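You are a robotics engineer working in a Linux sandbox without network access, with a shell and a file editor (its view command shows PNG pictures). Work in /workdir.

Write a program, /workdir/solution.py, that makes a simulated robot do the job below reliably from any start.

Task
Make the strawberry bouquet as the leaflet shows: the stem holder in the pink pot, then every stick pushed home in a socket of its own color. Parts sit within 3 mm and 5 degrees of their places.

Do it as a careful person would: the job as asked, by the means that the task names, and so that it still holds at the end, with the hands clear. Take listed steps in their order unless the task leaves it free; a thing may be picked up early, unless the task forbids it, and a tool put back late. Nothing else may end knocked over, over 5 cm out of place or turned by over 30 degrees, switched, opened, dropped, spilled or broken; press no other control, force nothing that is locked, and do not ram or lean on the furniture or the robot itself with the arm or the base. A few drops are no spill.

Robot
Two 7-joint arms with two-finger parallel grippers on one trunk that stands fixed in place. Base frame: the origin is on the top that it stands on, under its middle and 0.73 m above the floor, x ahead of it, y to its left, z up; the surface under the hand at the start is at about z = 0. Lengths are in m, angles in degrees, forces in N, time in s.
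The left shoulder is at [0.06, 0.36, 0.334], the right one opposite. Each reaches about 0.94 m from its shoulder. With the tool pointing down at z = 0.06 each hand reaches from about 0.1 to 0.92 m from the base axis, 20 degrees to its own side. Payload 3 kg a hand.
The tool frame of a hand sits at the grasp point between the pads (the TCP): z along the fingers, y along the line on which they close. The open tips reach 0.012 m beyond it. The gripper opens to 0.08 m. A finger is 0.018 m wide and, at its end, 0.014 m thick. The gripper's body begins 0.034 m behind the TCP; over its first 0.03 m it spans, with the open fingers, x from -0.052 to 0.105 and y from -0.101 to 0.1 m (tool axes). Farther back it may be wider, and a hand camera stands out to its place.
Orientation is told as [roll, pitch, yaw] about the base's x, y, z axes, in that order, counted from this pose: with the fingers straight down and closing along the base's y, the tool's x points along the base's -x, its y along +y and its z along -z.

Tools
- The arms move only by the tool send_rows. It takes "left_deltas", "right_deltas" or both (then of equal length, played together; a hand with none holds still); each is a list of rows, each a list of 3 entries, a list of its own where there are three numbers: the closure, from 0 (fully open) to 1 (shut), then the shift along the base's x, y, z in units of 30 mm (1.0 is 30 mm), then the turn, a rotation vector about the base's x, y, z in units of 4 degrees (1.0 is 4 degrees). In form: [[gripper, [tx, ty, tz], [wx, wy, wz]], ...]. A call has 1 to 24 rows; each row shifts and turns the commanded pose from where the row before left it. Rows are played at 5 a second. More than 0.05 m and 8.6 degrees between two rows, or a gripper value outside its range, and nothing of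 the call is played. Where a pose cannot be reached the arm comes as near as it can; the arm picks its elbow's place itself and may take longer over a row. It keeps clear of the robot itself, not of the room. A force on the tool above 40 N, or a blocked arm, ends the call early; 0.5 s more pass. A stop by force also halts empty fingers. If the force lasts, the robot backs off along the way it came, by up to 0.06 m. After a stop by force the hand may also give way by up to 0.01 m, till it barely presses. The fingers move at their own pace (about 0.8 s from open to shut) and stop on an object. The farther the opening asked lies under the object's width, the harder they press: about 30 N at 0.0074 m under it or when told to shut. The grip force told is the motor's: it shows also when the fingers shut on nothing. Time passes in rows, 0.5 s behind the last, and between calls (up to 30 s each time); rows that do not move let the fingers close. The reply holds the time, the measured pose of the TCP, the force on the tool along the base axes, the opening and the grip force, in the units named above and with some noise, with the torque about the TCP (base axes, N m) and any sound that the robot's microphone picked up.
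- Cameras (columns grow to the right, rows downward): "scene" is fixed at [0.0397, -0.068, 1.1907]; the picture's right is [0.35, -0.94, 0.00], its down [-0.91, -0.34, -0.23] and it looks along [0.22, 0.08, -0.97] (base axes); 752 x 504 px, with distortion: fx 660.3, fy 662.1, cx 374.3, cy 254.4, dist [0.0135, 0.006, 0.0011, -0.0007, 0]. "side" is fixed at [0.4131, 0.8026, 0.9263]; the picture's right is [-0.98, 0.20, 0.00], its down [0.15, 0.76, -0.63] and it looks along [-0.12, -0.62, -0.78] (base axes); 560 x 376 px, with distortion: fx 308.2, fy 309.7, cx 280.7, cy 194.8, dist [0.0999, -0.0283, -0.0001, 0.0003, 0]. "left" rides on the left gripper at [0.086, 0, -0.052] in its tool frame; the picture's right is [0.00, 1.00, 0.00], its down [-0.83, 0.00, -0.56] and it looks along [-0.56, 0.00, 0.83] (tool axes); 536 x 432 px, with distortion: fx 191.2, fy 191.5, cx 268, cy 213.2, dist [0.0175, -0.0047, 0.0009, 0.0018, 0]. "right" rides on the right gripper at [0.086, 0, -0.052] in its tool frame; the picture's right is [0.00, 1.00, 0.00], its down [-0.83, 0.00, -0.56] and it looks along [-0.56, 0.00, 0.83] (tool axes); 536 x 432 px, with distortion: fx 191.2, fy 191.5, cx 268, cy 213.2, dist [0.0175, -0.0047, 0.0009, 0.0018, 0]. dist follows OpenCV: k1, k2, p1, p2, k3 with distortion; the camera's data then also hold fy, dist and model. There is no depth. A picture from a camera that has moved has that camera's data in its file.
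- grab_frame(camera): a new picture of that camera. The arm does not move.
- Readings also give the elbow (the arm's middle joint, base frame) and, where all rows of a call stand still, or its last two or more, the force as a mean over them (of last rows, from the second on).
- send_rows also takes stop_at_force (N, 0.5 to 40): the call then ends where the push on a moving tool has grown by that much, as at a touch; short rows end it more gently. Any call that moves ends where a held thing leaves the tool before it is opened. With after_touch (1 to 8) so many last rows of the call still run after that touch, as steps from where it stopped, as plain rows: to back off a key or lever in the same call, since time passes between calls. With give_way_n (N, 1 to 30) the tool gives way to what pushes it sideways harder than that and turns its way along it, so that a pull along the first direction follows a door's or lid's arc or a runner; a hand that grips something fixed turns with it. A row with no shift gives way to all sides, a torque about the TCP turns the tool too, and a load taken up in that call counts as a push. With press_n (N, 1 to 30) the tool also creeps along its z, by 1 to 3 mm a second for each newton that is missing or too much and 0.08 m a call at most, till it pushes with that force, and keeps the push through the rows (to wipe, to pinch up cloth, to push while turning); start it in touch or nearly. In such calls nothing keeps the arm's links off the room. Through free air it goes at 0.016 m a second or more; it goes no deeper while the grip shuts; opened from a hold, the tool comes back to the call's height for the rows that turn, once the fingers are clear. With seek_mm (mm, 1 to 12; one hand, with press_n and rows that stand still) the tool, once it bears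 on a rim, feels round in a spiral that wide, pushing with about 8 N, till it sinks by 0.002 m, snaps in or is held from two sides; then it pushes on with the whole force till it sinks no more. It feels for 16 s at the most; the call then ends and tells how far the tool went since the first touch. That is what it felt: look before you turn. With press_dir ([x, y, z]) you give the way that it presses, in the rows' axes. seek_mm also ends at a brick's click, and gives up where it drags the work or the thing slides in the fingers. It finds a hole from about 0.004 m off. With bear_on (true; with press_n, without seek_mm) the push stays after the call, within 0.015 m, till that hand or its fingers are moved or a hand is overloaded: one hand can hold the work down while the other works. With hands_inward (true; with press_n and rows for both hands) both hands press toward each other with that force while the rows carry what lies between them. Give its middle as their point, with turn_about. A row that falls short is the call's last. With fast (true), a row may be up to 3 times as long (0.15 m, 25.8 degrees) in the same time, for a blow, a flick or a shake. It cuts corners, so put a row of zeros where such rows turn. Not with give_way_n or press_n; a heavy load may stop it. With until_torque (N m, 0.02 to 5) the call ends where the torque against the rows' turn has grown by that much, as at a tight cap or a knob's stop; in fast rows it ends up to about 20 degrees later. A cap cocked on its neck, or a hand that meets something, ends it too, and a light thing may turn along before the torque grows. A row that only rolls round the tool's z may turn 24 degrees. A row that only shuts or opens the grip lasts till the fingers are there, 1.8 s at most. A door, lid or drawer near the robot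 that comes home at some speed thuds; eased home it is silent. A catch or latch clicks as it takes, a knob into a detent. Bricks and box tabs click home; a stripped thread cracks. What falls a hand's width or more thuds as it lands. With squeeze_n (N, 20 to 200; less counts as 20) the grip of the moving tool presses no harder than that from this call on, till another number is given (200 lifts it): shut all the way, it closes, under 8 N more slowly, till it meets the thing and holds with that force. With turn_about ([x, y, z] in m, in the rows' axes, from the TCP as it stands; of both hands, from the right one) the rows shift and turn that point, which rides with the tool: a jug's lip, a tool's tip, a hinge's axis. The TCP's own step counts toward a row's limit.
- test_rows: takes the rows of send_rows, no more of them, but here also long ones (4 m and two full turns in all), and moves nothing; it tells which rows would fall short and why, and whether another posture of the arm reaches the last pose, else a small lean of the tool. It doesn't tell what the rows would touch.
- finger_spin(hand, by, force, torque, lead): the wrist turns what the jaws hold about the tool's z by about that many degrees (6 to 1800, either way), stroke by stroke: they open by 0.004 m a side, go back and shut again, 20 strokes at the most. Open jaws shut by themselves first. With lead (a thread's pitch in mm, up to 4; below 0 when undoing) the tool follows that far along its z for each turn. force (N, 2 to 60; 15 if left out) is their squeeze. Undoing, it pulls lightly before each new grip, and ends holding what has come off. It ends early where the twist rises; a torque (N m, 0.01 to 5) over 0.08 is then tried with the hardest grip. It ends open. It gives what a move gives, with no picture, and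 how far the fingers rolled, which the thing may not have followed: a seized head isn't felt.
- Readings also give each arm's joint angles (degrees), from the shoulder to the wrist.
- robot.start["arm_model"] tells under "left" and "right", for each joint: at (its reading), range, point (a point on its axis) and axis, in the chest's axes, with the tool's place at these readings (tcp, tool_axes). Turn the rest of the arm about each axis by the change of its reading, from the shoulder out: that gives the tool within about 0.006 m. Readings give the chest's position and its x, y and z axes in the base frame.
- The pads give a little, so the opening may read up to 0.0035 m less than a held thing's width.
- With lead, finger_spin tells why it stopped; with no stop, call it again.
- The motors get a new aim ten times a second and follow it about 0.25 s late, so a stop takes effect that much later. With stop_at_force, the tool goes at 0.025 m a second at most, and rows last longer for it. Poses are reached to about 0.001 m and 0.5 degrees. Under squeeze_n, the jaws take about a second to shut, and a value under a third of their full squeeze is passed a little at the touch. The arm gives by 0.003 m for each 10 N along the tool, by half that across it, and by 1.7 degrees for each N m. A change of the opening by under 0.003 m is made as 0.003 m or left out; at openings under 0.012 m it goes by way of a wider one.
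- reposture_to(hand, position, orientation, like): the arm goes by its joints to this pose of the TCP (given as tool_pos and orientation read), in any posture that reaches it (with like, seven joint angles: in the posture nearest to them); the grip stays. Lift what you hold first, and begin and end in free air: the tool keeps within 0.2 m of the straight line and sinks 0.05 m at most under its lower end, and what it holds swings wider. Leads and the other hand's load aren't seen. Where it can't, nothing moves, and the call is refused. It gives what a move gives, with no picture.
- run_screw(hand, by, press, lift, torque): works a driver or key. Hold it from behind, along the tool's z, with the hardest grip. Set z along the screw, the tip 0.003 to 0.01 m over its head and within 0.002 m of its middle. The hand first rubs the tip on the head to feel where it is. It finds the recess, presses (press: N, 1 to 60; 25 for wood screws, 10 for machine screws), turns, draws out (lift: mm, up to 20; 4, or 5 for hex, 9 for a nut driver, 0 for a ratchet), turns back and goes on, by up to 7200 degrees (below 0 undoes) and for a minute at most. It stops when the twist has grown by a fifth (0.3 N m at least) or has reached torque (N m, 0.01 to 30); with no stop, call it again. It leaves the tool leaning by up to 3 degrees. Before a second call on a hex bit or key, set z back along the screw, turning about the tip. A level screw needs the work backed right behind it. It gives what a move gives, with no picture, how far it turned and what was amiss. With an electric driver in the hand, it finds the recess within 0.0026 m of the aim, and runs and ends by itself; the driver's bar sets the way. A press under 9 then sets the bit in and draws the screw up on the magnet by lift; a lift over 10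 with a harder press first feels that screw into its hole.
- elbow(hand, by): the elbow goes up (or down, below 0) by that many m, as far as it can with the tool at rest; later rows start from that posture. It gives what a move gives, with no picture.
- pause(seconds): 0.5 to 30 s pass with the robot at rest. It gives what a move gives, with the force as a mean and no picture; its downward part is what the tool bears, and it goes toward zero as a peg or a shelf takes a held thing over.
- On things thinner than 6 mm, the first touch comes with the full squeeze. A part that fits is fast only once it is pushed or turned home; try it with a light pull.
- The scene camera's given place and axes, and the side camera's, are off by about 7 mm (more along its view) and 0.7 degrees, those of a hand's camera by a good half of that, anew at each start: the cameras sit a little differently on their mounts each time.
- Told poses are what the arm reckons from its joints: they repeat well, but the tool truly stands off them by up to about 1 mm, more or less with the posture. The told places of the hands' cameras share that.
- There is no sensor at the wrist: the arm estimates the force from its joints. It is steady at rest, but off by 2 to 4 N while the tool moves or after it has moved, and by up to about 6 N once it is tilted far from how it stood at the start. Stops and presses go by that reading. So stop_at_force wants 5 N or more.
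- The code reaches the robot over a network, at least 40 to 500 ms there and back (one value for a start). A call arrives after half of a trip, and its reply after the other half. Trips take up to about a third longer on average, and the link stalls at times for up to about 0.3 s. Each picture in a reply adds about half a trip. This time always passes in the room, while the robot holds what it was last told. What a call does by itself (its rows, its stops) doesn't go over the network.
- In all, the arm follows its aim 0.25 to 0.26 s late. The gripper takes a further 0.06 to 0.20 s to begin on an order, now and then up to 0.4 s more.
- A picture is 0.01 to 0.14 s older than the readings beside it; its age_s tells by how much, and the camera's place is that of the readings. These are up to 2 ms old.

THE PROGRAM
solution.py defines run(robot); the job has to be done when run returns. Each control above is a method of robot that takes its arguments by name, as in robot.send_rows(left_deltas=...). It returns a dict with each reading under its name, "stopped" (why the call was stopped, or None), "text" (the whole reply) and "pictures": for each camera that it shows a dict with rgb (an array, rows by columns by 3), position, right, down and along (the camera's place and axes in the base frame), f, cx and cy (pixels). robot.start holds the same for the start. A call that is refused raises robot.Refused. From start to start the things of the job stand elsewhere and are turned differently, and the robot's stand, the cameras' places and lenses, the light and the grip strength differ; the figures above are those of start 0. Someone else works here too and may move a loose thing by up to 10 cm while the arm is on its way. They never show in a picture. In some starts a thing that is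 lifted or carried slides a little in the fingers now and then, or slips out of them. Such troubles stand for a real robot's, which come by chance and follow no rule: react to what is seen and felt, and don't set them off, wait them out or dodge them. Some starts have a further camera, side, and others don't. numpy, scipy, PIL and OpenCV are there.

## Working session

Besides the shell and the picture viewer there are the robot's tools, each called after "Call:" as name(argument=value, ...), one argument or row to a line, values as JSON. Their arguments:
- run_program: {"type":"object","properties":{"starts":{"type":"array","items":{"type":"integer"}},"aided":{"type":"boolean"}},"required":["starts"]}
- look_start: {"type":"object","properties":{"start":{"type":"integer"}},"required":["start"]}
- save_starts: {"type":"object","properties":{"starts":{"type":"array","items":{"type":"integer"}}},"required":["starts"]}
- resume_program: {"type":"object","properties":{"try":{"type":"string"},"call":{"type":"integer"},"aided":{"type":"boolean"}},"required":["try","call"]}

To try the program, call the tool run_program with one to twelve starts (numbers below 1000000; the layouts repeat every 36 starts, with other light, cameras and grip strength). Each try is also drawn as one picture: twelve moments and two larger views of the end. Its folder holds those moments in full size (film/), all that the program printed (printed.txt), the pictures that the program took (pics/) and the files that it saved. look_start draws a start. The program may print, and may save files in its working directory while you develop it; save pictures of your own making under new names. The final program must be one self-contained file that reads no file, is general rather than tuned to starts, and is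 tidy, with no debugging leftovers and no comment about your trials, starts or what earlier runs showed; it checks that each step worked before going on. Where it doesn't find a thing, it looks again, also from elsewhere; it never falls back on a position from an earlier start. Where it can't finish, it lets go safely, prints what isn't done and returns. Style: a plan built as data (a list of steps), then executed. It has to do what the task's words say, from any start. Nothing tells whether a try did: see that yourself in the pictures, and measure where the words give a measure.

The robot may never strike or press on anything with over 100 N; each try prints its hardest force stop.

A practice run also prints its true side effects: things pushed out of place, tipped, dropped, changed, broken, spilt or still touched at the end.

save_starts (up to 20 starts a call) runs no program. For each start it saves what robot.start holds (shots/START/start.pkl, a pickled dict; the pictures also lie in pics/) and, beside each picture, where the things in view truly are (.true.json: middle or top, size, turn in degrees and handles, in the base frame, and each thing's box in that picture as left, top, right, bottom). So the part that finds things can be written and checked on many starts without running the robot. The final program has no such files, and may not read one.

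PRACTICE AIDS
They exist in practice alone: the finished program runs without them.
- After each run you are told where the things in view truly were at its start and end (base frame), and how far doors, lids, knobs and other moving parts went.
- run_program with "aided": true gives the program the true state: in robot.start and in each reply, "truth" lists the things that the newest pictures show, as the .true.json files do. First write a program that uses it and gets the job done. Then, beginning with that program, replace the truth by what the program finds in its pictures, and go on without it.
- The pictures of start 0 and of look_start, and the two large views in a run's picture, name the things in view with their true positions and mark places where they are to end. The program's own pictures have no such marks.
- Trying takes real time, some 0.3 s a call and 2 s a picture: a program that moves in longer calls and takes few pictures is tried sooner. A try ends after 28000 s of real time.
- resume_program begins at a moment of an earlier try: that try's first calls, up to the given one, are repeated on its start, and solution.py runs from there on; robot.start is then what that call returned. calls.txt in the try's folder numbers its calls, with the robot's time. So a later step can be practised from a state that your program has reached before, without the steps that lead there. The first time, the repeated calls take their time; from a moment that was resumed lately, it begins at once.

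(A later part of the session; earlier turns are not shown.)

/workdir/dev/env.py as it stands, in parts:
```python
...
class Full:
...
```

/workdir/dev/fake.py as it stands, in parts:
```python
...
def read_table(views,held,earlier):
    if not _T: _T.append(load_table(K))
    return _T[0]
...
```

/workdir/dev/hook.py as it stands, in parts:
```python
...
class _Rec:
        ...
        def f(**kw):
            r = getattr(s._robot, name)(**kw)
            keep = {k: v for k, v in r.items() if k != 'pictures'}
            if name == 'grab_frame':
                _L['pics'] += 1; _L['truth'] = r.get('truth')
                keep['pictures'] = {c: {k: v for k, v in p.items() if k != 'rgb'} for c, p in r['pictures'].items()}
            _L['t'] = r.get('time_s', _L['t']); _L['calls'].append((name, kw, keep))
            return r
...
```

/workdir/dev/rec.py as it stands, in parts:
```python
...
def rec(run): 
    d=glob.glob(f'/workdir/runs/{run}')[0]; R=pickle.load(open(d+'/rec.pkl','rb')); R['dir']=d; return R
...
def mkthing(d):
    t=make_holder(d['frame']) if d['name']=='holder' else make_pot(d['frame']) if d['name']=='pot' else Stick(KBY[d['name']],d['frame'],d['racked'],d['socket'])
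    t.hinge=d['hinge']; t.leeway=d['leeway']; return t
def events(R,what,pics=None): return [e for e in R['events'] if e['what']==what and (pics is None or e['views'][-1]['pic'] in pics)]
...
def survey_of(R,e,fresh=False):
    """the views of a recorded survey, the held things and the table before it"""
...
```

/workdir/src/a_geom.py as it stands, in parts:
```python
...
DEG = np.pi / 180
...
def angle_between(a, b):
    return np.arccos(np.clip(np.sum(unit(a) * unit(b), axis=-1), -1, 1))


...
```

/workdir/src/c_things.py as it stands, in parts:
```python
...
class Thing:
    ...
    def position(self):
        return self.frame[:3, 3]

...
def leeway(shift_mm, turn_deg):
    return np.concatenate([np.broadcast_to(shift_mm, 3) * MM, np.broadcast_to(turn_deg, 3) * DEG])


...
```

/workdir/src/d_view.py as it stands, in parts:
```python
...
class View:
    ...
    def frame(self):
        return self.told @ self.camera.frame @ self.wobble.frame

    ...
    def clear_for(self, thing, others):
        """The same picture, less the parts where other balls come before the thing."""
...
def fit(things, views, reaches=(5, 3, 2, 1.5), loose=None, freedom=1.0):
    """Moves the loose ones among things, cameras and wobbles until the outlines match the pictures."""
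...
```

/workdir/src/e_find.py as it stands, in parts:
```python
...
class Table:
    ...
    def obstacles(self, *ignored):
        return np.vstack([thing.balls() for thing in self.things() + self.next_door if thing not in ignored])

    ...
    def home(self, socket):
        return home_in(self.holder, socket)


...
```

```bash
cd /workdir; cat > dev/t_final.py <<'E'
exec(open('/workdir/dev/rec.py').read())
def roll(s,home): r=np.arctan2(s.frame[:3,0]@home[:3,1],s.frame[:3,0]@home[:3,0])/DEG; return (r+90)%180-90
for run in sys.argv[1:]:
    R=rec(run); e=events(R,'survey')[-1]; V,held=survey_of(R,e); T=read_table(V,held,Full())
    P=[s for s in T.sticks if s.socket is not None]; P.sort(key=lambda s:s.socket)
    for s in P: s.leeway=leeway([.5,.5,4],[2,2,20 if s.kind.flat else .01])
    W=[[T_.clear_for(s,T.obstacles(s)) for T_ in V] for s in P]
    for s,w in zip(P,W): fit([s],w,(2.5,1.5,1.5))
    print(run,'depth',np.round([(s.position-T.home(s.socket)[:3,3])@T.home(s.socket)[:3,2]*1e3 for s in P],1)); print('   lean',np.round([angle_between(s.axis,T.home(s.socket)[:3,2])/DEG for s in P],1))
    print('   roll',[(np.round(s.position[:2],2).tolist(),round(roll(s,T.home(s.socket)),1)) for s in P if s.kind.flat],'holder yaw %.1f'%(np.arctan2(*T.holder.frame[1::-1,0])/DEG))
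    print('   at stands',[(np.round(f['after']['frame'][:2,3],2).tolist(),round(roll(mkthing(f['after']),f['before']['frame']),1)) for f in events(R,'find') if f['before']['name']=='red' and f['before']['socket'] is not None])
    print('   true',[(x['name'][:5],x['centre'],x['yaw'],x['tilt']) for x in R['truth'] if x['name'][:4] in('choc','stem')])
E
python3 dev/t_final.py 016_start6 016_start0 016_start3; grep -h "see#.* \(white\|pink\|red\|gold\)" runs/016*/log.txt | sed 's/.*ev \(....\) \[\([^,]*\),\([^,]*\),\([^]]*\)\].*deg/\3 \2 \4 \1/' | sort -n | head -14 | tr '\n' ';'
```

```text
016_start6 depth [-1.4 -0.3 -0.2 -0.3 -0.3  1.7  1.6  1.5  1.6  2.7  1.7  1.7  1.7  1.4  2.   2.1  1.9]
   lean [1.6 3.4 2.8 3.  2.5 3.  3.1 2.8 3.  2.8 4.  3.7 4.1 3.4 2.9 2.5 3.9]
   roll [([0.4, -0.0], np.float64(0.4)), ([0.29, 0.04], np.float64(4.0)), ([0.25, -0.07], np.float64(2.6)), ([0.36, -0.11], np.float64(-0.8))] holder yaw 23.5
   at stands [([0.36, -0.11], np.float64(-0.5)), ([0.25, -0.07], np.float64(2.2)), ([0.4, 0.0], np.float64(-0.3)), ([0.29, 0.04], np.float64(4.5))]
   true [('stem ', [0.324, -0.035, 0.078], -156.0, 0), ('choco', [0.3, 0.019, 0.129], -153.0, 25)]
016_start0 depth [-1.  -0.3 -0.3 -0.3 -0.4  2.   1.4  1.5  1.4  1.5  2.1  1.6  1.5  1.7  1.6  1.9  1.7]
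   lean [3.3 3.2 2.6 2.3 3.3 3.4 3.2 2.7 2.8 3.7 3.9 2.2 3.3 3.7 3.7 3.8 3.8]
   roll [([0.35, -0.01], np.float64(-4.7)), ([0.25, 0.06], np.float64(-4.7)), ([0.18, -0.03], np.float64(1.8)), ([0.27, -0.11], np.float64(0.7))] holder yaw 7.4
   at stands [([0.18, -0.04], np.float64(-0.6)), ([0.28, -0.11], np.float64(1.1)), ([0.25, 0.06], np.float64(-4.1)), ([0.34, -0.01], np.float64(-0.5))]
   true [('stem ', [0.261, -0.023, 0.078], 7.0, 0), ('choco', [0.269, -0.082, 0.129], 9.0, 25)]
016_start3 depth [ 1.1  0.9  0.  -0.3 -0.2  1.8  2.4  1.6  1.6  2.5  2.3  0.7  1.8  1.5]
   lean [1.8 3.1 3.5 2.6 3.4 2.6 2.7 2.7 2.5 3.3 2.5 2.9 3.  3. ]
   roll [([0.35, -0.07], np.float64(1.7)), ([0.33, 0.05], np.float64(0.7)), ([0.22, 0.03], np.float64(4.0)), ([0.24, -0.09], np.float64(-1.1))] holder yaw -35.2
   at stands [([0.23, -0.09], np.float64(-0.3)), ([0.35, -0.07], np.float64(1.3)), ([0.34, 0.05], np.float64(-0.6)), ([0.22, 0.03], np.float64(3.4))]
   true [('stem ', [0.285, -0.021, 0.078], 145.0, 0), ('choco', [0.32, 0.027, 0.129], 146.0, 25)]
.11 .5 .85 0.37 err [44.0,15.3,3.5] tilt 9;.12 .53 .79 0.39 err [44.5,16.0,7.9] tilt 10;.18 .72 .72 0.54 true ?;.21 .58 .86 0.46 err [0.4,1.1,1.0] tilt 2;.3 .54 .63 0.46 true ?;.3 .75 .82 0.60 err [-0.6,-1.2,0.3] tilt 0;.32 .65 .84 0.54 err [1.3,-1.8,1.2] tilt -1;.33 .65 .83 0.54 err [-1.5,-0.9,0.9] tilt 0;.39 .75 .84 0.63 err [-1.0,0.0,1.5] tilt 2;.4 .5 .8 0.47 err [0.5,0.1,-0.2] tilt 0;.41 .6 .77 0.54 err [-0.9,0.2,1.3] tilt -1;.45 .66 .7 0.59 err [-1.3,-0.4,0.8] tilt -0;.48 .61 .79 0.57 err [-1.0,0.1,0.7] tilt 1;.48 .66 .81 0.60 err [0.2,0.7,0.4] tilt 0;
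```

```bash
cd /workdir && ls && wc -l src/* dev/*.py | tail -40
```

```text
__pycache__
backup
base_ex.py
build.sh
data
dev
ex1.py
ex2.py
ex3.py
ex_common.py
fit1.py
fit2.py
kin.py
lib0.py
mont.py
pics
rect.py
runs
shots
solution.py
src
start0
v
   315 src/d_view.py
   262 src/e_find.py
   223 src/f_motion.py
   164 src/g_work.py
   454 src/h_plan.py
   347 src/i_job.py
    16 dev/aim.py
     7 dev/calls.py
    38 dev/col.py
    18 dev/col2.py
    13 dev/drift.py
    59 dev/env.py
    27 dev/ex4.py
    43 dev/ex5.py
    43 dev/fake.py
    16 dev/fake0.py
    20 dev/heads.py
    21 dev/holds.py
   105 dev/hook.py
    15 dev/mount.py
    42 dev/rec.py
    18 dev/refused.py
    12 dev/sb.py
    79 dev/shapecal.py
     5 dev/show.py
     2 dev/sub.py
    37 dev/survey0.py
     9 dev/survey1.py
    14 dev/t_arm.py
    12 dev/t_final.py
    24 dev/t_find.py
    10 dev/t_hold.py
    18 dev/t_pick.py
    18 dev/t_plant.py
    17 dev/t_plant2.py
    51 dev/t_seq.py
     5 dev/t_surv.py
    15 dev/t_walls.py
    18 dev/why.py
  3115 total
```

```bash
cd /workdir && cat src/i_job.py
```

```text
# ---------------------------------------------------------------------------- doing things

TOUCH = 7  # N
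CLOSE_LOOK = 25 * MM  # how far from a tight grasp a second picture is taken
HOVER = 5 * MM  # height of a stick's tip over its socket for the last picture
OVERSHOOT = 7 * MM  # how far beyond its place a thing is aimed, so that a touch ends the move
FEELERS = (0, 2 * MM, -2 * MM)  # where the tip is tried, toward the camera and away from it


class Job(Workplace):
    """The handling of the things; each action checks its outcome and raises Setback if it failed."""

    def __init__(self, robot):
        super().__init__(robot)
        self.shunned = []  # tool poses that did not work

    @property
    def planner(self):
        return Planner(self.table, self.hands, self.shunned)

    @property
    def loaded(self):
        return next((hand for hand in self.hands.values() if hand.held), None)

    def go_to_start(self, way, posture=None):
        try:
            self.travel(way.hand, way.posture if posture is None else posture)
        except Setback:
            self.shunned.append(way.tool)
            raise

    @contextmanager
    def taking(self, way, posture=None):
        """Goes to the start of the way.  After a setback the hand comes back there, and the way is shunned."""
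        self.go_to_start(way, posture)
        start = way.hand.tool
        try:
            yield
        except Setback:
            self.shunned.append(way.tool)
            way.hand.move(start, step=0.01, stop_at_force=20)
            raise

    def ease(self, hand, goal, force=TOUCH):
        """A straight move that ends at a touch.  Returns how far from the goal it ended."""
        stopped = hand.move(goal, step=5 * MM, stop_at_force=force)
        if stopped and "force" not in stopped:
            raise Setback(f"the {hand.name} hand was held up: {stopped}")
        return norm(hand.tool[:3, 3] - goal[:3, 3]) if stopped else 0.0

    def back_off(self, hand):
        """Out along the way in, and on for as long again where there is room."""
        shift = -hand.tool[:3, 2] * BACK_OFF
        twice = self.farther(hand, hand.posture, shift, 2) is not None
        hand.move(shifted(hand.tool, shift * (1 + twice)), step=0.01, stop_at_force=20)

    def farther(self, hand, posture, shift, times=1):
        """The posture after so many straight moves, if the last leads into more open room; else None."""
        trail = hand.arm.follow(posture, shifted(hand.arm.tool(posture), shift * times))
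        if trail is not None:
            gaps = self.clearance(hand).free(trail[len(trail) * (times - 1) // times:])
            if gaps.min() >= min(gaps[0] - MM, 8 * MM):
                return trail[-1]
        return None

    def release(self, hand, play):
        hand.grip(hand.opening + 2 * MM + 2 * play)
        hand.held = None

    def close_on(self, way, seen):
        """Goes in by sight and shuts the fingers.  Returns the thing's frame in the tool's."""
        hand, grasp, thing = way.hand, way.grasp, way.thing
        for distance in (CLOSE_LOOK, 0) if grasp.cost > 2 else (0,):
            if seen is None:
                raise Setback("a thing is not where it was seen")
            if not way.suits(seen):
                raise Setback("a thing has moved")
            short = self.ease(hand, backed(shifted(way.tool, way.shift_for(seen)), distance))
            if short > 3 * MM:
                raise Setback(f"the {hand.name} hand met something on its way in")
            if short:
                hand.move(backed(hand.tool, 0.7 * MM))
            if distance:
                seen = self.spot(thing, self.look(hand), seen.frame) or seen
        frame = invert(hand.tool) @ seen.frame
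        hand.grip(0, 20 if thing.kind and grasp.on_head else 200)
        if not max(grasp.width - 6 * MM, EMPTY) < hand.opening < grasp.width + 3 * MM:
            hand.grip(grasp.opening)
            raise Setback(f"the {hand.name} hand did not get hold")
        middle = place(frame @ grasp.tool, EY[None] * -grasp.settings[5])[0]
        return shifted(frame, -middle[1] * EY)

    def pick(self, way):
        hand, thing = way.hand, way.thing
        self.park(self.other(hand))
        hand.grip(min(hand.opening, way.grasp.opening))
        with self.taking(way):
            hand.grip(way.grasp.opening)
            hand.take(thing, self.close_on(way, self.spot(thing, self.look(hand))))
            self.table.remove(thing)
            start = hand.tool
            for shift in way.exit:
                if self.ease(hand, shifted(start, shift), 15) > 0.02:
                    self.ease(hand, start)
                    self.release(hand, 4 * MM)
                    raise Setback("a thing is caught where it lies")

    def hand_over(self, giver, going_on):
        ways = self.planner.hand_over(giver, going_on)
        if ways is None:
            raise Detour("the hands find no way to meet")
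        (give, take), taker, held = ways, self.other(giver), giver.held
        self.park(taker)
        self.go_to_start(give)
        taker.grip(take.grasp.opening)
        with self.taking(take):
            view = self.look(taker, without=giver)
            take.thing = giver.load
            turns = [giver.tool @ pose(axes=spin(1, turn)) @ held.frame for turn in np.arange(-30, 31, 5) * DEG]
            seen = self.spot(take.thing, view, take.thing.frame, *turns)
            if seen and not take.suits(seen):
                held.frame = invert(giver.tool) @ seen.frame
                raise Detour("the stick has turned in the fingers")
            frame = self.close_on(take, seen)
        self.release(giver, RELEASE)
        taker.take(held, frame)
        giver.move(backed(giver.tool), stop_at_force=20)
        self.park(giver)

    def take_aim(self, way, holder, far):
        """Looks from over the socket.  Returns the holder as seen from here, and the tool pose that puts the stick home."""
        hand = way.hand
        view = self.look(hand)
        if self.has_slid(hand, view, by_tip=far):
            raise Detour("the stick has slid in the fingers")
        holder = self.spot(self.table.holder, view, holder.frame)
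        if holder is None or norm(holder.position - self.table.holder.position) > 0.01:
            raise Setback("the holder is not where it was seen")
        home, tool = home_in(holder, way.socket), way.tool if far else hand.tool
        tilt = np.cross((tool @ hand.held.frame)[:3, 2], home[:3, 2]) * far
        axes = Rotation.from_rotvec(tilt).as_matrix() @ (tool @ hand.held.frame)[:3, :3]
        length = EZ * hand.held.kind.length
        return holder, pose(place(home, -length[None])[0], axes) @ pose(length) @ invert(hand.held.frame)

    def insert(self, way):
        """Pushes the held stick home and lets go."""
        hand, table = way.hand, self.table
        out = table.home(way.socket)[:3, 2]
        self.park(self.other(hand))
        with self.taking(way, self.farther(hand, way.posture, out * 0.03)):
            holder, target = self.take_aim(way, table.holder, far=True)
            for feeler in FEELERS:
                if self.ease(hand, shifted(target, out * (SOCKET_DEPTH + HOVER))) > 3 * MM:
                    raise Setback("the stick met something on its way to the socket")
                holder, target = self.take_aim(way, holder, far=False)
                aim = shifted(target, feeler * unit(across(target[:3, 0], out)))
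                self.ease(hand, shifted(aim, out * (SOCKET_DEPTH + HOVER - 2 * MM)))
                short = self.ease(hand, shifted(aim, -out * OVERSHOOT))
                if 0 < short < OVERSHOOT + 4 * MM:
                    break
                hand.move(shifted(aim, out * (SOCKET_DEPTH + HOVER + 3 * MM)), step=0.01)
                if not short:
                    raise Detour("the stick finds no bottom")
            else:
                raise Detour("the stick does not find its socket")
        home = home_in(holder, way.socket)
        stick = Stick(hand.held.kind, pose(home[:3, 3], axes_from(out, hand.load.frame[:3, 0])), socket=way.socket)
        self.release(hand, 4 * MM)
        table.sticks.append(stick)
        self.back_off(hand)
        if not self.stands(stick, self.look(hand)):
            stick.socket = None
            raise Setback("the stick is not seen standing in its socket")
        stick.frame = table.holder.frame @ invert(holder.frame) @ stick.frame

    def set_down(self, hand, target):
        """Lowers the held thing till it touches, lets go and backs off."""
        self.ease(hand, shifted(target, EZ * 0.02))
        self.ease(hand, shifted(target, -EZ * 5 * MM))
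        if hand.tool[2, 3] - target[2, 3] > 5 * MM:
            raise Detour("something is in the way of setting down")
        frame, kind = hand.load.frame, hand.held.kind
        self.release(hand, 6 * MM)
        self.back_off(hand)
        if kind:
            self.table.sticks.append(Stick(kind, frame))
        else:
            self.table.holder = make_holder(frame)

    def unload(self, hand):
        """Puts what the hand holds on a free spot, by way of the other hand where it must."""
        way = self.planner.lay_down(hand)
        if way is None and hand.held.kind:
            self.hand_over(hand, for_laying_down)
            way = self.planner.lay_down(self.other(hand))
        if way is None:
            raise Setback("there is no place to put a thing down")
        self.park(self.other(way.hand))
        with self.taking(way):
            self.set_down(way.hand, way.tool)
        self.survey()

    def deliver(self, hand):
        """Gets the held stick into a socket, changing hands where it must."""
        outlook = Outlook(self.planner, hand.held.kind)
        for _ in range(4):
            on_head, way = norm(hand.held.position) < 25 * MM, None
            limit = min(outlook.handing_on(hand, on_head) + 3, IMPOSSIBLE)
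            if on_head and angle_between(-hand.held.axis, spin(1, 7 * DEG) @ EZ) < 45 * DEG:
                self.park(self.other(hand))
                self.measure_hold(hand)
                way = self.planner.plant(hand, outlook.urgency)
            if cost_of(way) < limit:
                return self.insert(way)
            self.hand_over(hand, outlook.going_on)
            hand = self.other(hand)
        raise Detour("the stick cannot be brought to a socket")

    def clear_away(self, way):
        """Moves a stick out of the way."""
        self.pick(way)
        self.unload(way.hand)

    def fetch(self, wanted, going_on):
        """Picks up the one of wanted() that is most pressing, first clearing away what lies in the way."""
        for _ in range(4):
            if not wanted():
                raise Setback("the next thing is not in sight")
            way = self.planner.most_pressing(wanted(), going_on)
            if way:
                self.pick(way)
                return way.hand
            way = self.planner.blocker(wanted(), going_on)
            if way is None:
                break
            self.clear_away(way)
        raise Setback("the next thing is out of reach")

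    # The steps of the plan.

    def seat_holder(self):
        if self.loaded and self.loaded.held.kind:
            self.unload(self.loaded)
        hand = self.loaded or self.fetch(lambda: [self.table.holder], anyhow)
        way, table = self.planner.seat(hand, self.planner.holder_turn()), self.table
        if way is None:
            self.unload(hand)
            raise Detour("the pot is out of this hand's reach")
        axes = (way.tool @ hand.held.frame)[:3, :3]
        self.park(self.other(hand))
        with self.taking(way):
            view = self.look(hand)
            held, own_view = self.refit_hold(hand, view, (7, 4, 2.5, 1.5))
            if evidence(held, own_view) > SEEN:
                hand.held.frame = held.frame
            pot = self.spot(table.pot, view)
            if pot is None or norm(pot.position - table.pot.position) > 0.01:
                raise Setback("the pot has moved")
            seat = pose(pot.position + EZ * HOLDER_SEAT, axes)
            self.set_down(hand, seat @ invert(hand.held.frame))
        seen = self.spot(table.holder, self.look(hand), seat)
        if seen is None or norm(seen.position - seat[:3, 3]) > 6 * MM:
            raise Setback("the holder is not seen to sit in the pot")
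        table.holder.frame = pose(table.pot.position + EZ * HOLDER_SEAT, axes_from(EZ, seen.frame[:3, 0]))

    def make_room(self, kind):
        """Moves away the sticks that the bouquet would fence in once it has this kind."""
        for _ in range(3):
            way = None if self.loaded else self.planner.fenced_in(kind)
            if way is None:
                return
            self.clear_away(way)

    def plant_stick(self, kind):
        if self.loaded and self.loaded.held.kind is not kind:
            self.unload(self.loaded)
        if not self.loaded:
            outlook = Outlook(self.planner, kind)
            if not outlook.possible:
                raise Setback(f"no socket for a {kind.name} can be reached")
            self.fetch(lambda: self.table.waiting(kind), outlook.going_on)
        self.deliver(self.loaded)

    def let_go(self):
        """Puts down whatever is still held, and takes both hands out of the way."""
        for _ in range(3):
            with suppress(Setback):
                if self.loaded:
                    self.unload(self.loaded)
                for hand in self.hands.values():
                    self.park(hand)


# ---------------------------------------------------------------------------- the plan

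@dataclass(frozen=True)
class Step:
    """One line of the plan; it is due until the bouquet has this many sticks of the kind."""
    action: str
    kind: Kind = None
    count: int = 0

    def due(self, table):
        if self.kind is None:
            return not table.seated
        return table.seated and table.planted(self.kind) < self.count

    def carry_out(self, job):
        getattr(job, self.action)(*[self.kind] * (self.kind is not None))


PLAN = [Step("seat_holder")] + [step for kind in KINDS for step in [Step("make_room", kind, 1)]
                                + [Step("plant_stick", kind, count + 1) for count in range(kind.count)]]
SURVEYS = 8
TRIES_A_STEP = 8


def work_through(job, tries):
    """Carries out the steps that are due.  Tells whether there was any."""
    busy = False
    for step in PLAN:
        while step.due(job.table) and tries[step] < TRIES_A_STEP:
            tries[step] += 1
            busy = True
            try:
                step.carry_out(job)
                break
            except Detour as detour:
                print(f"Another way is needed: {detour}.")
    return busy


def run(robot):
    job, tries = Job(robot), dict.fromkeys(PLAN, 0)
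    for _ in range(SURVEYS):
        try:
            job.survey()
            if not work_through(job, tries):
                break
        except Setback as setback:
            print(f"Setback: {setback}.")
    job.let_go()
    if not job.table.seated:
        print("Not done: the stem holder is not in the pot.")
    for kind in KINDS:
        if job.table.free_sockets(kind):
            print(f"Not done: {len(job.table.free_sockets(kind))} of the sockets for a {kind.name} are empty.")
```

```bash
cd /workdir && cat src/g_work.py
```

```text
# Where each hand's camera stands in a survey: x, y and which way it is turned.
STATIONS = {"left": [(0.42, 0.53, -10), (0.28, 0.49, 20), (0.27, 0.31, 0), (0.42, 0.30, -50), (0.41, 0.12, -80),
                     (0.24, 0.14, -30), (0.34, 0.0, 30)],
            "right": [(0.42, -0.40, 10), (0.27, -0.38, 0), (0.24, -0.20, 25), (0.42, -0.20, 60), (0.41, -0.01, 90),
                      (0.22, -0.04, 40), (0.35, 0.08, -20)]}
SURVEY_HEIGHT = 0.295
SEEN = 0.25  # the evidence from which on a thing counts as seen


def aimed_cameras(spots, target, yaws):
    """Tool poses that put the camera on the spots, looking at the target."""
    along = unit(target - spots)
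    down = unit(across(heading(yaws), along))
    return pose(spots, np.stack([np.cross(down, along), down, along], -1)) @ invert(CAMERA_MOUNT)


class Workplace:
    """The robot, together with what it knows of the table."""

    def __init__(self, robot):
        self.robot, self.readings = robot, robot.start
        self.hands = {name: Hand(self, name) for name in HANDS}
        self.cameras = {name: Camera() for name in HANDS}
        self.random = np.random.default_rng(0)
        self.table = Table(*green_extent([View(picture, Camera()) for picture in robot.start["pictures"].values()]))

    def call(self, control, **arguments):
        try:
            self.readings = getattr(self.robot, control)(**arguments)
        except self.robot.Refused as refusal:
            return f"refused: {refusal}"
        for hand in self.hands.values():
            if hand.held and (hand.opening < EMPTY or f"({hand.name} hand): the held thing left" in str(self.readings["stopped"])):
                hand.held, hand.closure = None, 1 - hand.opening / FULL_OPENING
                raise Setback(f"the {hand.name} hand has lost its load")
        return self.readings["stopped"]

    def other(self, hand):
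        return self.hands[OTHER[hand.name]]

    def clearance(self, hand, things=None):
        return Clearance(hand.arm, self.table, self.table.obstacles() if things is None else things, hand.opening,
                         self.other(hand).balls(), hand.held and hand.held.balls())

    def travel(self, hand, posture, things=None):
        if hand.arm.apart(hand.posture, posture) < 8 * MM:
            return
        route = self.clearance(hand, things).route(hand.posture, posture)
        if route is None:
            raise Detour(f"the {hand.name} hand has no clear way")
        for waypoint in route:
            stopped = hand.swing(waypoint)
            if stopped:
                raise (Detour if stopped.startswith("refused") else Setback)(f"the {hand.name} hand was held up: {stopped}")

    def park(self, hand, things=None):
        self.travel(hand, rest_posture(hand.arm), things)

    def go_to_any(self, hand, tools, costs, things=None):
        """Goes to the cheapest of the tool poses that is in free air and can be reached.  Tells if there was one."""
        clear = self.clearance(hand, things)
        roomy = np.nonzero(np.min([*clear.hand(tools, hand.opening), clear.load(tools)], 0) > 12 * MM)[0]
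        index, postures, strain = clear.postures_for(tools[roomy], hand.posture, 10 * DEG, 1)
        for posture in postures[np.argsort(0.5 * strain + costs[roomy[index]])[:12:4]]:
            with suppress(Detour):
                self.travel(hand, posture, things)
                return True
        return False

    def look(self, hand, without=None):
        """A picture from the hand's camera, less its own gripper; its place is reckoned from the tool's."""
        view = View(self.robot.grab_frame(camera=hand.name)["pictures"][hand.name], self.cameras[hand.name])
        view.told = hand.tool @ CAMERA_MOUNT
        view.hide_gripper(hand.tool, hand.opening)
        loads = [some.load.balls() for some in self.hands.values() if some.held and some is not without]
        view.bodies = np.vstack([POLE, self.other(hand).arm.balls(self.other(hand).posture, self.other(hand).opening),
                                 hand.balls()[:15], *loads])
        return view

    def look_from(self, hand, spot, target, yaw, things):
        """A picture from the nearest viewpoint that can be reached, or None."""
        toward_middle = -np.sign(spot[1])
        changes = grid([0, -0.04, 0.04], np.array([0, 0.05, 0.1]) * toward_middle, [0, 0.03, 0.06, 0.1, 0.15, 0.2],
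                       np.array([0, -25, 25, -55, 55, -90, 90]) * DEG)
        tools = aimed_cameras(spot + changes[:, :3], target, yaw + changes[:, 3])
        if not self.go_to_any(hand, tools, 15 * norm(changes[:, :3]) + 0.5 * np.abs(changes[:, 3]), things):
            return None
        view = self.look(hand)
        view.paint_balls(view.open, view.bodies, MM)
        return view

    def survey(self):
        """Looks over the whole table, from places that differ a little each time, and models it anew."""
        things, views = np.vstack([self.table.obstacles(), self.table.unseen()]), []
        for hand in sorted(self.hands.values(), key=lambda hand: hand.held is not None):
            self.park(hand)
        for hand in self.hands.values():
            for x, y, yaw in STATIONS[hand.name] + self.random.uniform(-1, 1, (7, 3)) * [0.02, 0.02, 20]:
                target = self.table.middle + [x, y, 0]
                views.append(self.look_from(hand, target + EZ * SURVEY_HEIGHT, target, yaw * DEG, things))
            self.park(hand, things)
        in_hand = [hand.held for hand in self.hands.values() if hand.held]
        self.table = read_table(list(filter(None, views)), in_hand, self.table)

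    def shown(self, thing, view, twin=None):
        """The picture, less the parts where the robot or other things hide this one."""
        return view.clear_for(twin or thing, np.vstack([self.table.obstacles(thing), view.bodies]))

    def stands(self, stick, view):
        """Fits a stick that was just pushed home to the picture, and tells if it leans no more than its socket allows."""
        view, upright = self.shown(stick, view), stick.axis
        fit([stick], [view], (7, 4, 2.5, 1.5))
        return evidence(stick, view) > SEEN and angle_between(stick.axis, upright) < 6 * DEG

    def spot(self, thing, view, *guesses):
        """A twin of the thing where the picture shows it, near its frame or the guessed ones; or None.

        An arm's told pose is off by some millimetres, differently in each posture, so a hand is
        steered by where its own camera shows a thing from close by.
        """
        trials = {}
        for frame in guesses or [thing.frame]:
            trial = thing.at(frame).loosened(leeway([4, 4, 3], [2, 2, 4] if thing.kind else [0.3, 0.3, 2]))
            shown = self.shown(thing, view, trial)
            fit([trial], [shown], (7, 4, 2.5, 1.5))
            trials[trial] = evidence(trial, shown) * (1 if trials else 1.15)
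        best = max(trials, key=trials.get)
        return best if trials[best] > SEEN else None

    def refit_hold(self, hand, view, reaches):
        """The held thing fitted to the picture, and the picture with its place told in the tool's frame."""
        view, trial = view.relative_to(hand.tool), hand.held.at(hand.held.frame)
        fit([trial], [view], reaches)
        return trial, view

    def measure_hold(self, hand):
        """Finds out where the held stick's tip is, by looking at it before bare table."""
        things = np.vstack([self.table.obstacles(), POLE, *(some.arm.foot for some in self.hands.values())])
        clear = Clearance(None, self.table, things, 0, things[:0])
        for attempt in range(4):
            scale = self.random.uniform(min(attempt / 3, 0.6), 1, (600, 1))
            shifts, turns = (self.random.normal(0, size, (600, 3)) * scale for size in (0.1, 0.5))
            tools = pose(hand.tool[:3, 3] + shifts, Rotation.from_rotvec(turns).as_matrix() @ hand.tool[:3, :3])
            eyes = place(tools, CAMERA_MOUNT[None, :3, 3])
            rays = unit(place(tools, np.linspace(hand.held.position, hand.held.tip, 4)[1:]) - eyes)
            ground = eyes + rays * eyes[..., 2:] / np.maximum(-rays[..., 2:], 0.01)
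            spots = np.linspace(0.7 * eyes + 0.3 * ground, ground, 16, axis=2)
            room = clear.to_points(spots)
            bare = (rays[:, -1, 2] < -0.55) & (room[:, -1] > 0.025) & self.table.inside(ground[:, -1], 0.1) & (ground[:, -1, 0] > 0.15)
            costs = 10 * norm(shifts) + 2 * norm(turns) - 20 * room.sum(1)
            if bare.any() and self.go_to_any(hand, tools[bare], costs[bare]):
                view = self.look(hand)
                view.shaded = True
                trial, view = self.refit_hold(hand, view, (10, 6, 3, 2, 1.5))
                if evidence(trial, view) > SEEN and shows_tip(view, trial):
                    hand.held.frame = trial.frame
                    return
        raise Setback(f"the stick in the {hand.name} hand cannot be made out")

    def has_slid(self, hand, view, by_tip):
        trial, view = self.refit_hold(hand, view, (4, 2.5, 1.5))
        if by_tip and shows_tip(view, trial) and norm(trial.tip - hand.held.tip) > 2.5 * MM:
            return True
        return evidence(trial, view) > evidence(hand.held, view) + 0.2
```

```bash
cd /workdir && cat src/a_geom.py src/c_things.py
```

```text
"""Builds the strawberry bouquet: the stem holder into the pot, then every stick into its socket.

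The hand cameras survey the table and a model of it is kept up to date.  For each stick a short
list of steps (pick, hand over, insert) is planned against that model and then carried out; every
step is checked by sight or by feel, and a step that fails leads to a new look and a new plan.
"""
import copy
import itertools
from contextlib import contextmanager, suppress
from dataclasses import dataclass, field, replace
from functools import cache, cached_property

import cv2
import numpy as np
from scipy import ndimage, optimize
from scipy.spatial import cKDTree
from scipy.spatial.transform import Rotation

MM = 0.001
DEG = np.pi / 180
EX, EY, EZ = np.eye(3)
HANDS = ("left", "right")
OTHER = {"left": "right", "right": "left"}


class Setback(Exception):
    """A step did not work out; the table has to be looked at again."""


class Detour(Setback):
    """A way did not work out, but the table is as it was; another way can be tried at once."""


# ---------------------------------------------------------------------------- geometry
# Poses are 4 x 4 matrices; most helpers take whole stacks of them.

def norm(v):
    return np.linalg.norm(v, axis=-1)


def unit(v):
    v = np.asarray(v, float)
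    return v / np.maximum(norm(v), 1e-12)[..., None]


def across(v, axis):
    """The part of v at right angles to a unit axis."""
    return v - axis * np.sum(v * axis, axis=-1, keepdims=True)


def angle_between(a, b):
    return np.arccos(np.clip(np.sum(unit(a) * unit(b), axis=-1), -1, 1))


def heading(azimuth, elevation=0.0):
    flat = np.cos(elevation)
    return np.stack(np.broadcast_arrays(flat * np.cos(azimuth), flat * np.sin(azimuth), np.sin(elevation)), -1)


def spin(axis, angle):
    """Rotation matrices about coordinate axis 0, 1 or 2."""
    i, j = (axis + 1) % 3, (axis + 2) % 3
    out = np.zeros(np.shape(angle) + (3, 3))
    out[..., axis, axis] = 1
    out[..., i, i] = out[..., j, j] = np.cos(angle)
    out[..., j, i] = np.sin(angle)
    out[..., i, j] = -out[..., j, i]
    return out


def pose(position=(0, 0, 0), axes=np.eye(3)):
    position, axes = np.asarray(position, float), np.asarray(axes, float)
    out = np.zeros(np.broadcast_shapes(position.shape[:-1], axes.shape[:-2]) + (4, 4))
    out[..., :3, :3], out[..., :3, 3], out[..., 3, 3] = axes, position, 1
    return out


def axes_from(z, x_hint=(0.6, 0.48, 0.64)):
    z = unit(z)
    x = unit(across(np.asarray(x_hint, float), z))
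    return np.stack(np.broadcast_arrays(x, np.cross(z, x), z), -1)


def invert(frames):
    back = np.swapaxes(frames[..., :3, :3], -1, -2)
    return pose(-np.einsum("...ij,...j->...i", back, frames[..., :3, 3]), back)


def place(frames, points):
    """Points (N, 3) given in the frames, in the frames' parent: (..., N, 3)."""
    return points @ np.swapaxes(frames[..., :3, :3], -1, -2) + frames[..., None, :3, 3]


def shifted(frames, shift):
    return pose(frames[..., :3, 3] + shift, frames[..., :3, :3])


def twisted(frame, twist):
    """The frame moved by (shift, rotation vector), both in its own axes."""
    return frame @ pose(twist[:3], Rotation.from_rotvec(twist[3:]).as_matrix())


def offset(start, end):
    """Shift and rotation vector, in base axes, that lead from one pose to another."""
    return end[:3, 3] - start[:3, 3], Rotation.from_matrix(end[:3, :3] @ start[:3, :3].T).as_rotvec()


def between(start, end, share):
    shift, turn = offset(start, end)
    return pose(start[:3, 3] + shift * share, Rotation.from_rotvec(turn * share).as_matrix() @ start[:3, :3])


def grid(*ranges):
    """All combinations of the values, one row each."""
    return np.stack(np.meshgrid(*ranges, indexing="ij"), -1).reshape(-1, len(ranges)).astype(float)


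def span(low, high, step):
    return np.linspace(low, high, max(2, int(np.ceil(abs(high - low) / step)) + 1))


def balls(centres, radius):
    """Rows of (x, y, z, radius)."""
    centres = np.reshape(centres, (-1, 3))
    return np.column_stack([centres, np.broadcast_to(radius, len(centres))])


def place_balls(frames, local):
    centres = place(frames, local[:, :3])
    return np.concatenate([centres, np.broadcast_to(local[:, 3:], centres.shape[:-1] + (1,))], -1)


def ball_gap(these, those):
    """Least distance from each set of balls (M, K, 4) to the balls (N, 4) or (M, N, 4)."""
    a, b = these[..., :3], those[..., :3]
    squared = (a * a).sum(-1)[..., None] + (b * b).sum(-1)[..., None, :] - 2 * a @ np.swapaxes(b, -1, -2)
    gaps = np.sqrt(np.maximum(squared, 0)) - these[..., 3:] - those[..., None, :, 3]
    return gaps.min((-1, -2), initial=1.0)


def box_gap(x, y, z, box):
    """Signed distance from points to the box (x0, x1, y0, y1, z0, z1)."""
    d = [np.abs(v - (lo + hi) / 2) - (hi - lo) / 2 for v, lo, hi in zip((x, y, z), box[::2], box[1::2])]
    outside = np.sqrt(sum(np.maximum(v, 0) ** 2 for v in d))
    return outside + np.minimum(np.maximum(np.maximum(d[0], d[1]), d[2]), 0)


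# ---------------------------------------------------------------------------- the things

@dataclass(eq=False)
class Solid:
    """A convex part of one colour, given by points that span it."""
    points: np.ndarray
    colour: str


@dataclass(eq=False)
class Thing:
    """Something with a pose.  leeway says how far a fit may shift it and turn it about its hinge."""
    frame: np.ndarray
    leeway: np.ndarray
    solids: tuple = ()
    filling: np.ndarray = None
    kind = shaft = None
    hinge = pose()

    @property
    def position(self):
        return self.frame[:3, 3]

    @property
    def axis(self):
        return self.frame[:3, 2]

    def balls(self):
        return place_balls(self.frame, self.filling)

    def at(self, frame):
        twin = copy.copy(self)
        twin.frame = frame
        return twin

    def loosened(self, leeway):
        """A twin with this leeway along and about the base's axes."""
        twin = copy.copy(self)
        twin.hinge, twin.leeway = pose(axes=self.frame[:3, :3].T), leeway
        return twin


def leeway(shift_mm, turn_deg):
    return np.concatenate([np.broadcast_to(shift_mm, 3) * MM, np.broadcast_to(turn_deg, 3) * DEG])


def rings(profile, count=24):
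    """Points of a body of revolution, from its (radius, height) pairs."""
    around = heading(np.arange(count) * 2 * np.pi / count)
    return np.vstack([around * radius + EZ * height for radius, height in profile])


def ring_of_balls(radius, height, size):
    return balls(rings([(radius, height)], max(1, int(2 * np.pi * radius / (0.8 * size)))), size)


SLIDING = leeway([8, 8, 0.01], [0.01, 0.01, 6])
SHAFT_RADIUS = 2 * MM
SOCKET_DEPTH = 27 * MM
HOLDER_SEAT = 50 * MM
HOLDER_RADIUS, HOLDER_TOP = 54 * MM, 8 * MM
POT_RIM = (66.7 * MM, 76 * MM)
RACK_HEIGHT = 30 * MM
RACK_HOLES = ((2, 4), (3, 3))
RACK_PITCH, RACK_FLOOR = 60 * MM, 6 * MM
LEAFLET_WIDTH, LEAFLET_FOOT, LEAFLET_TOP = 0.422, np.array([0, 0, 0.0046]), np.array([0.1417, 0, 0.25])

BERRY = rings(np.array([(3.6, 27.7), (8.7, 23.5), (13.2, 15.6), (16.3, 7.3), (17.5, 0.5), (16.6, -7.4), (14.8, -10),
                        (7, -13.7)]) * MM)
BERRY_FILLING = np.array([[0, 0, 2, 17], [0, 0, 11, 14.3], [0, 0, 20, 9], [0, 0, -13, 10], [8, 0, -3, 9], [-8, 0, -3, 9],
                          [0, 8, -3, 9], [0, -8, -3, 9]]) * MM
HEART = np.array([[side * x, y, z] for x, z in [(0, -16), (15.4, -0.3), (17.6, 5.5), (16.4, 10.3), (12.2, 13.7)]
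                  for side in (-1, 1) for y in (-5.7, 5.7)]) * MM
HEART_FILLING = balls(np.array([[x, 0, z] for x, z in [(-11.5, 7), (-6, 7.5), (0, 5), (6, 7.5), (11.5, 7), (-10, 2),
                                                       (10, 2), (-5, -3), (5, -3), (0, -9)]]) * MM, 7 * MM)


@dataclass(eq=False)
class Kind:
    """A kind of stick, with the ring of sockets that takes it."""
    name: str
    count: int
    length: float  # from the middle of the head to the tip
    colour: str
    socket_colour: str
    ring: float  # radius on which the sockets' mouths lie
    height: float
    lean: float
    first_azimuth: float
    tube: float  # outer radius of a socket
    flat: bool = False

    @property
    def thickness(self):
        return 12 * MM if self.flat else 34 * MM

    def mouths(self):
        """Frames of the sockets' mouths on the holder: z points out of the socket, y away from the middle."""
        azimuths = self.first_azimuth + np.arange(self.count) * 2 * np.pi / self.count
        return pose(heading(azimuths) * self.ring + EZ * self.height,
                    spin(2, azimuths - np.pi / 2) @ spin(0, -self.lean))


# In the order of the leaflet.
KINDS = (Kind("gold strawberry", 1, 114.2 * MM, "gold", "gold", 0, 55 * MM, 0, 0, 8.3 * MM),
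         Kind("white strawberry", 4, 114 * MM, "white", "white", 25.8 * MM, 32.5 * MM, 16.7 * DEG, 45 * DEG, 6.1 * MM),
         Kind("chocolate heart", 4, 142 * MM, "red", "red", 36.4 * MM, 31.2 * MM, 22 * DEG, 0, 5 * MM, flat=True),
         Kind("pink strawberry", 8, 85.7 * MM, "pink", "rose", 50.5 * MM, 30.1 * MM, 32.3 * DEG, 22.5 * DEG, 5.5 * MM))
SOCKETS = [(kind, mouth) for kind in KINDS for mouth in kind.mouths()]


class Stick(Thing):
    """Its frame sits in the head, with z from the tip to the head and y square to a heart's faces."""

    def __init__(self, kind, frame, racked=False, socket=None):
        self.kind, self.racked, self.socket = kind, racked, socket
        self.head = HEART_FILLING if kind.flat else BERRY_FILLING
        self.stem = balls(np.outer(span(-18 * MM, -kind.length, 5 * MM), EZ), SHAFT_RADIUS + 0.5 * MM)
        roll = 20 if kind.flat else 0.01
        super().__init__(frame, leeway(0.7, [2, 2, roll]) if self.standing else leeway(6, [8, 8, roll]),
                         (Solid(HEART if kind.flat else BERRY, kind.colour),), np.vstack([self.head, self.stem]))
        self.core = 0.7 * self.solids[0].points[np.linspace(0, len(self.solids[0].points) - 1, 20).astype(int)]
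        self.shaft = ((20 if kind.flat else 25) * MM, kind.length - (SOCKET_DEPTH if self.standing else 0))
        if self.standing:
            self.hinge = pose(-EZ * kind.length)

    @property
    def standing(self):
        return self.racked or self.socket is not None

    @property
    def tip(self):
        return self.position - self.axis * self.kind.length


def make_holder(frame):
    solids = [Solid(rings([(HOLDER_RADIUS, 0), (HOLDER_RADIUS, HOLDER_TOP)], 48), "leaf")]
    filling = [ring_of_balls(radius * MM, 3.5 * MM, 6 * MM) for radius in (50, 38, 24, 10)]
    for kind, mouth in SOCKETS:
        length = (kind.height - HOLDER_TOP) / np.cos(kind.lean)
        solids.append(Solid(place(mouth, rings([(kind.tube, 0), (kind.tube, -length)], 16)), kind.socket_colour))
        filling.append(place_balls(mouth, balls(np.outer(span(-3 * MM, -length, 6 * MM), EZ), kind.tube + 0.3 * MM)))
    return Thing(frame, SLIDING, tuple(solids), np.vstack(filling))


def home_in(holder, socket):
    """The frame of a stick that is pushed home in the socket."""
    kind, mouth = SOCKETS[socket]
    return holder.frame @ mouth @ pose(EZ * (kind.length - SOCKET_DEPTH))


def make_pot(frame):
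    radius, height = POT_RIM
    filling = [ring_of_balls(radius - 4 * MM, height - 4 * MM, 5 * MM)]
    filling += [ring_of_balls(radius * wide - 12 * MM, height * high, 12 * MM)
                for wide, high in ((0.96, 0.7), (0.91, 0.45), (0.86, 0.18))]
    return Thing(frame, SLIDING, (Solid(rings([POT_RIM], 60), "pink"),), np.vstack(filling))


def make_block(frame, size):
    """A wooden rack or tray."""
    x, y = np.array(size) / 2
    edge, bulk = 4 * MM, 12 * MM
    outline = np.vstack([grid(span(edge - x, x - edge, edge * 1.5), [edge - y, y - edge], [RACK_HEIGHT - edge]),
                         grid([edge - x, x - edge], span(edge - y, y - edge, edge * 1.5), [RACK_HEIGHT - edge])])
    inside = grid(span(bulk - x, x - bulk, bulk * 1.2), span(bulk - y, y - bulk, bulk * 1.2), [RACK_HEIGHT - bulk])
    return Thing(frame, SLIDING, (Solid(grid([-x, x], [-y, y], [0, RACK_HEIGHT]), "wood"),),
                 np.vstack([balls(outline, edge + MM), balls(inside, bulk + MM)]))


def make_leaflet(frame):
    """Its frame sits in the middle of its foot, with x toward its back."""
    y, rise = LEAFLET_WIDTH / 2, LEAFLET_TOP - LEAFLET_FOOT
    behind = unit(np.cross(EY, rise))

    def sheet(shares, widths, size):
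        share, width = grid(shares, widths).T
        return balls(LEAFLET_FOOT + np.outer(share, rise) + np.outer(width, EY) + behind * size * 0.8, size)

    filling = [sheet(span(0.06, 0.94, 0.07), span(0.02 - y, y - 0.02, 0.02), 0.02),
               sheet([0, 1], span(-y, y, 0.01), 0.007), sheet(span(0, 1, 0.035), [-y, y], 0.007),
               balls(grid([LEAFLET_TOP[0]], span(0.03 - y, y - 0.03, 0.04), span(0.03, 0.18, 0.04)), 0.03)]
    corners = np.array([end + side * y * EY for end in (LEAFLET_FOOT, LEAFLET_TOP) for side in (-1, 1)])
    return Thing(frame, SLIDING, (Solid(corners, "white"),), np.vstack(filling))
```

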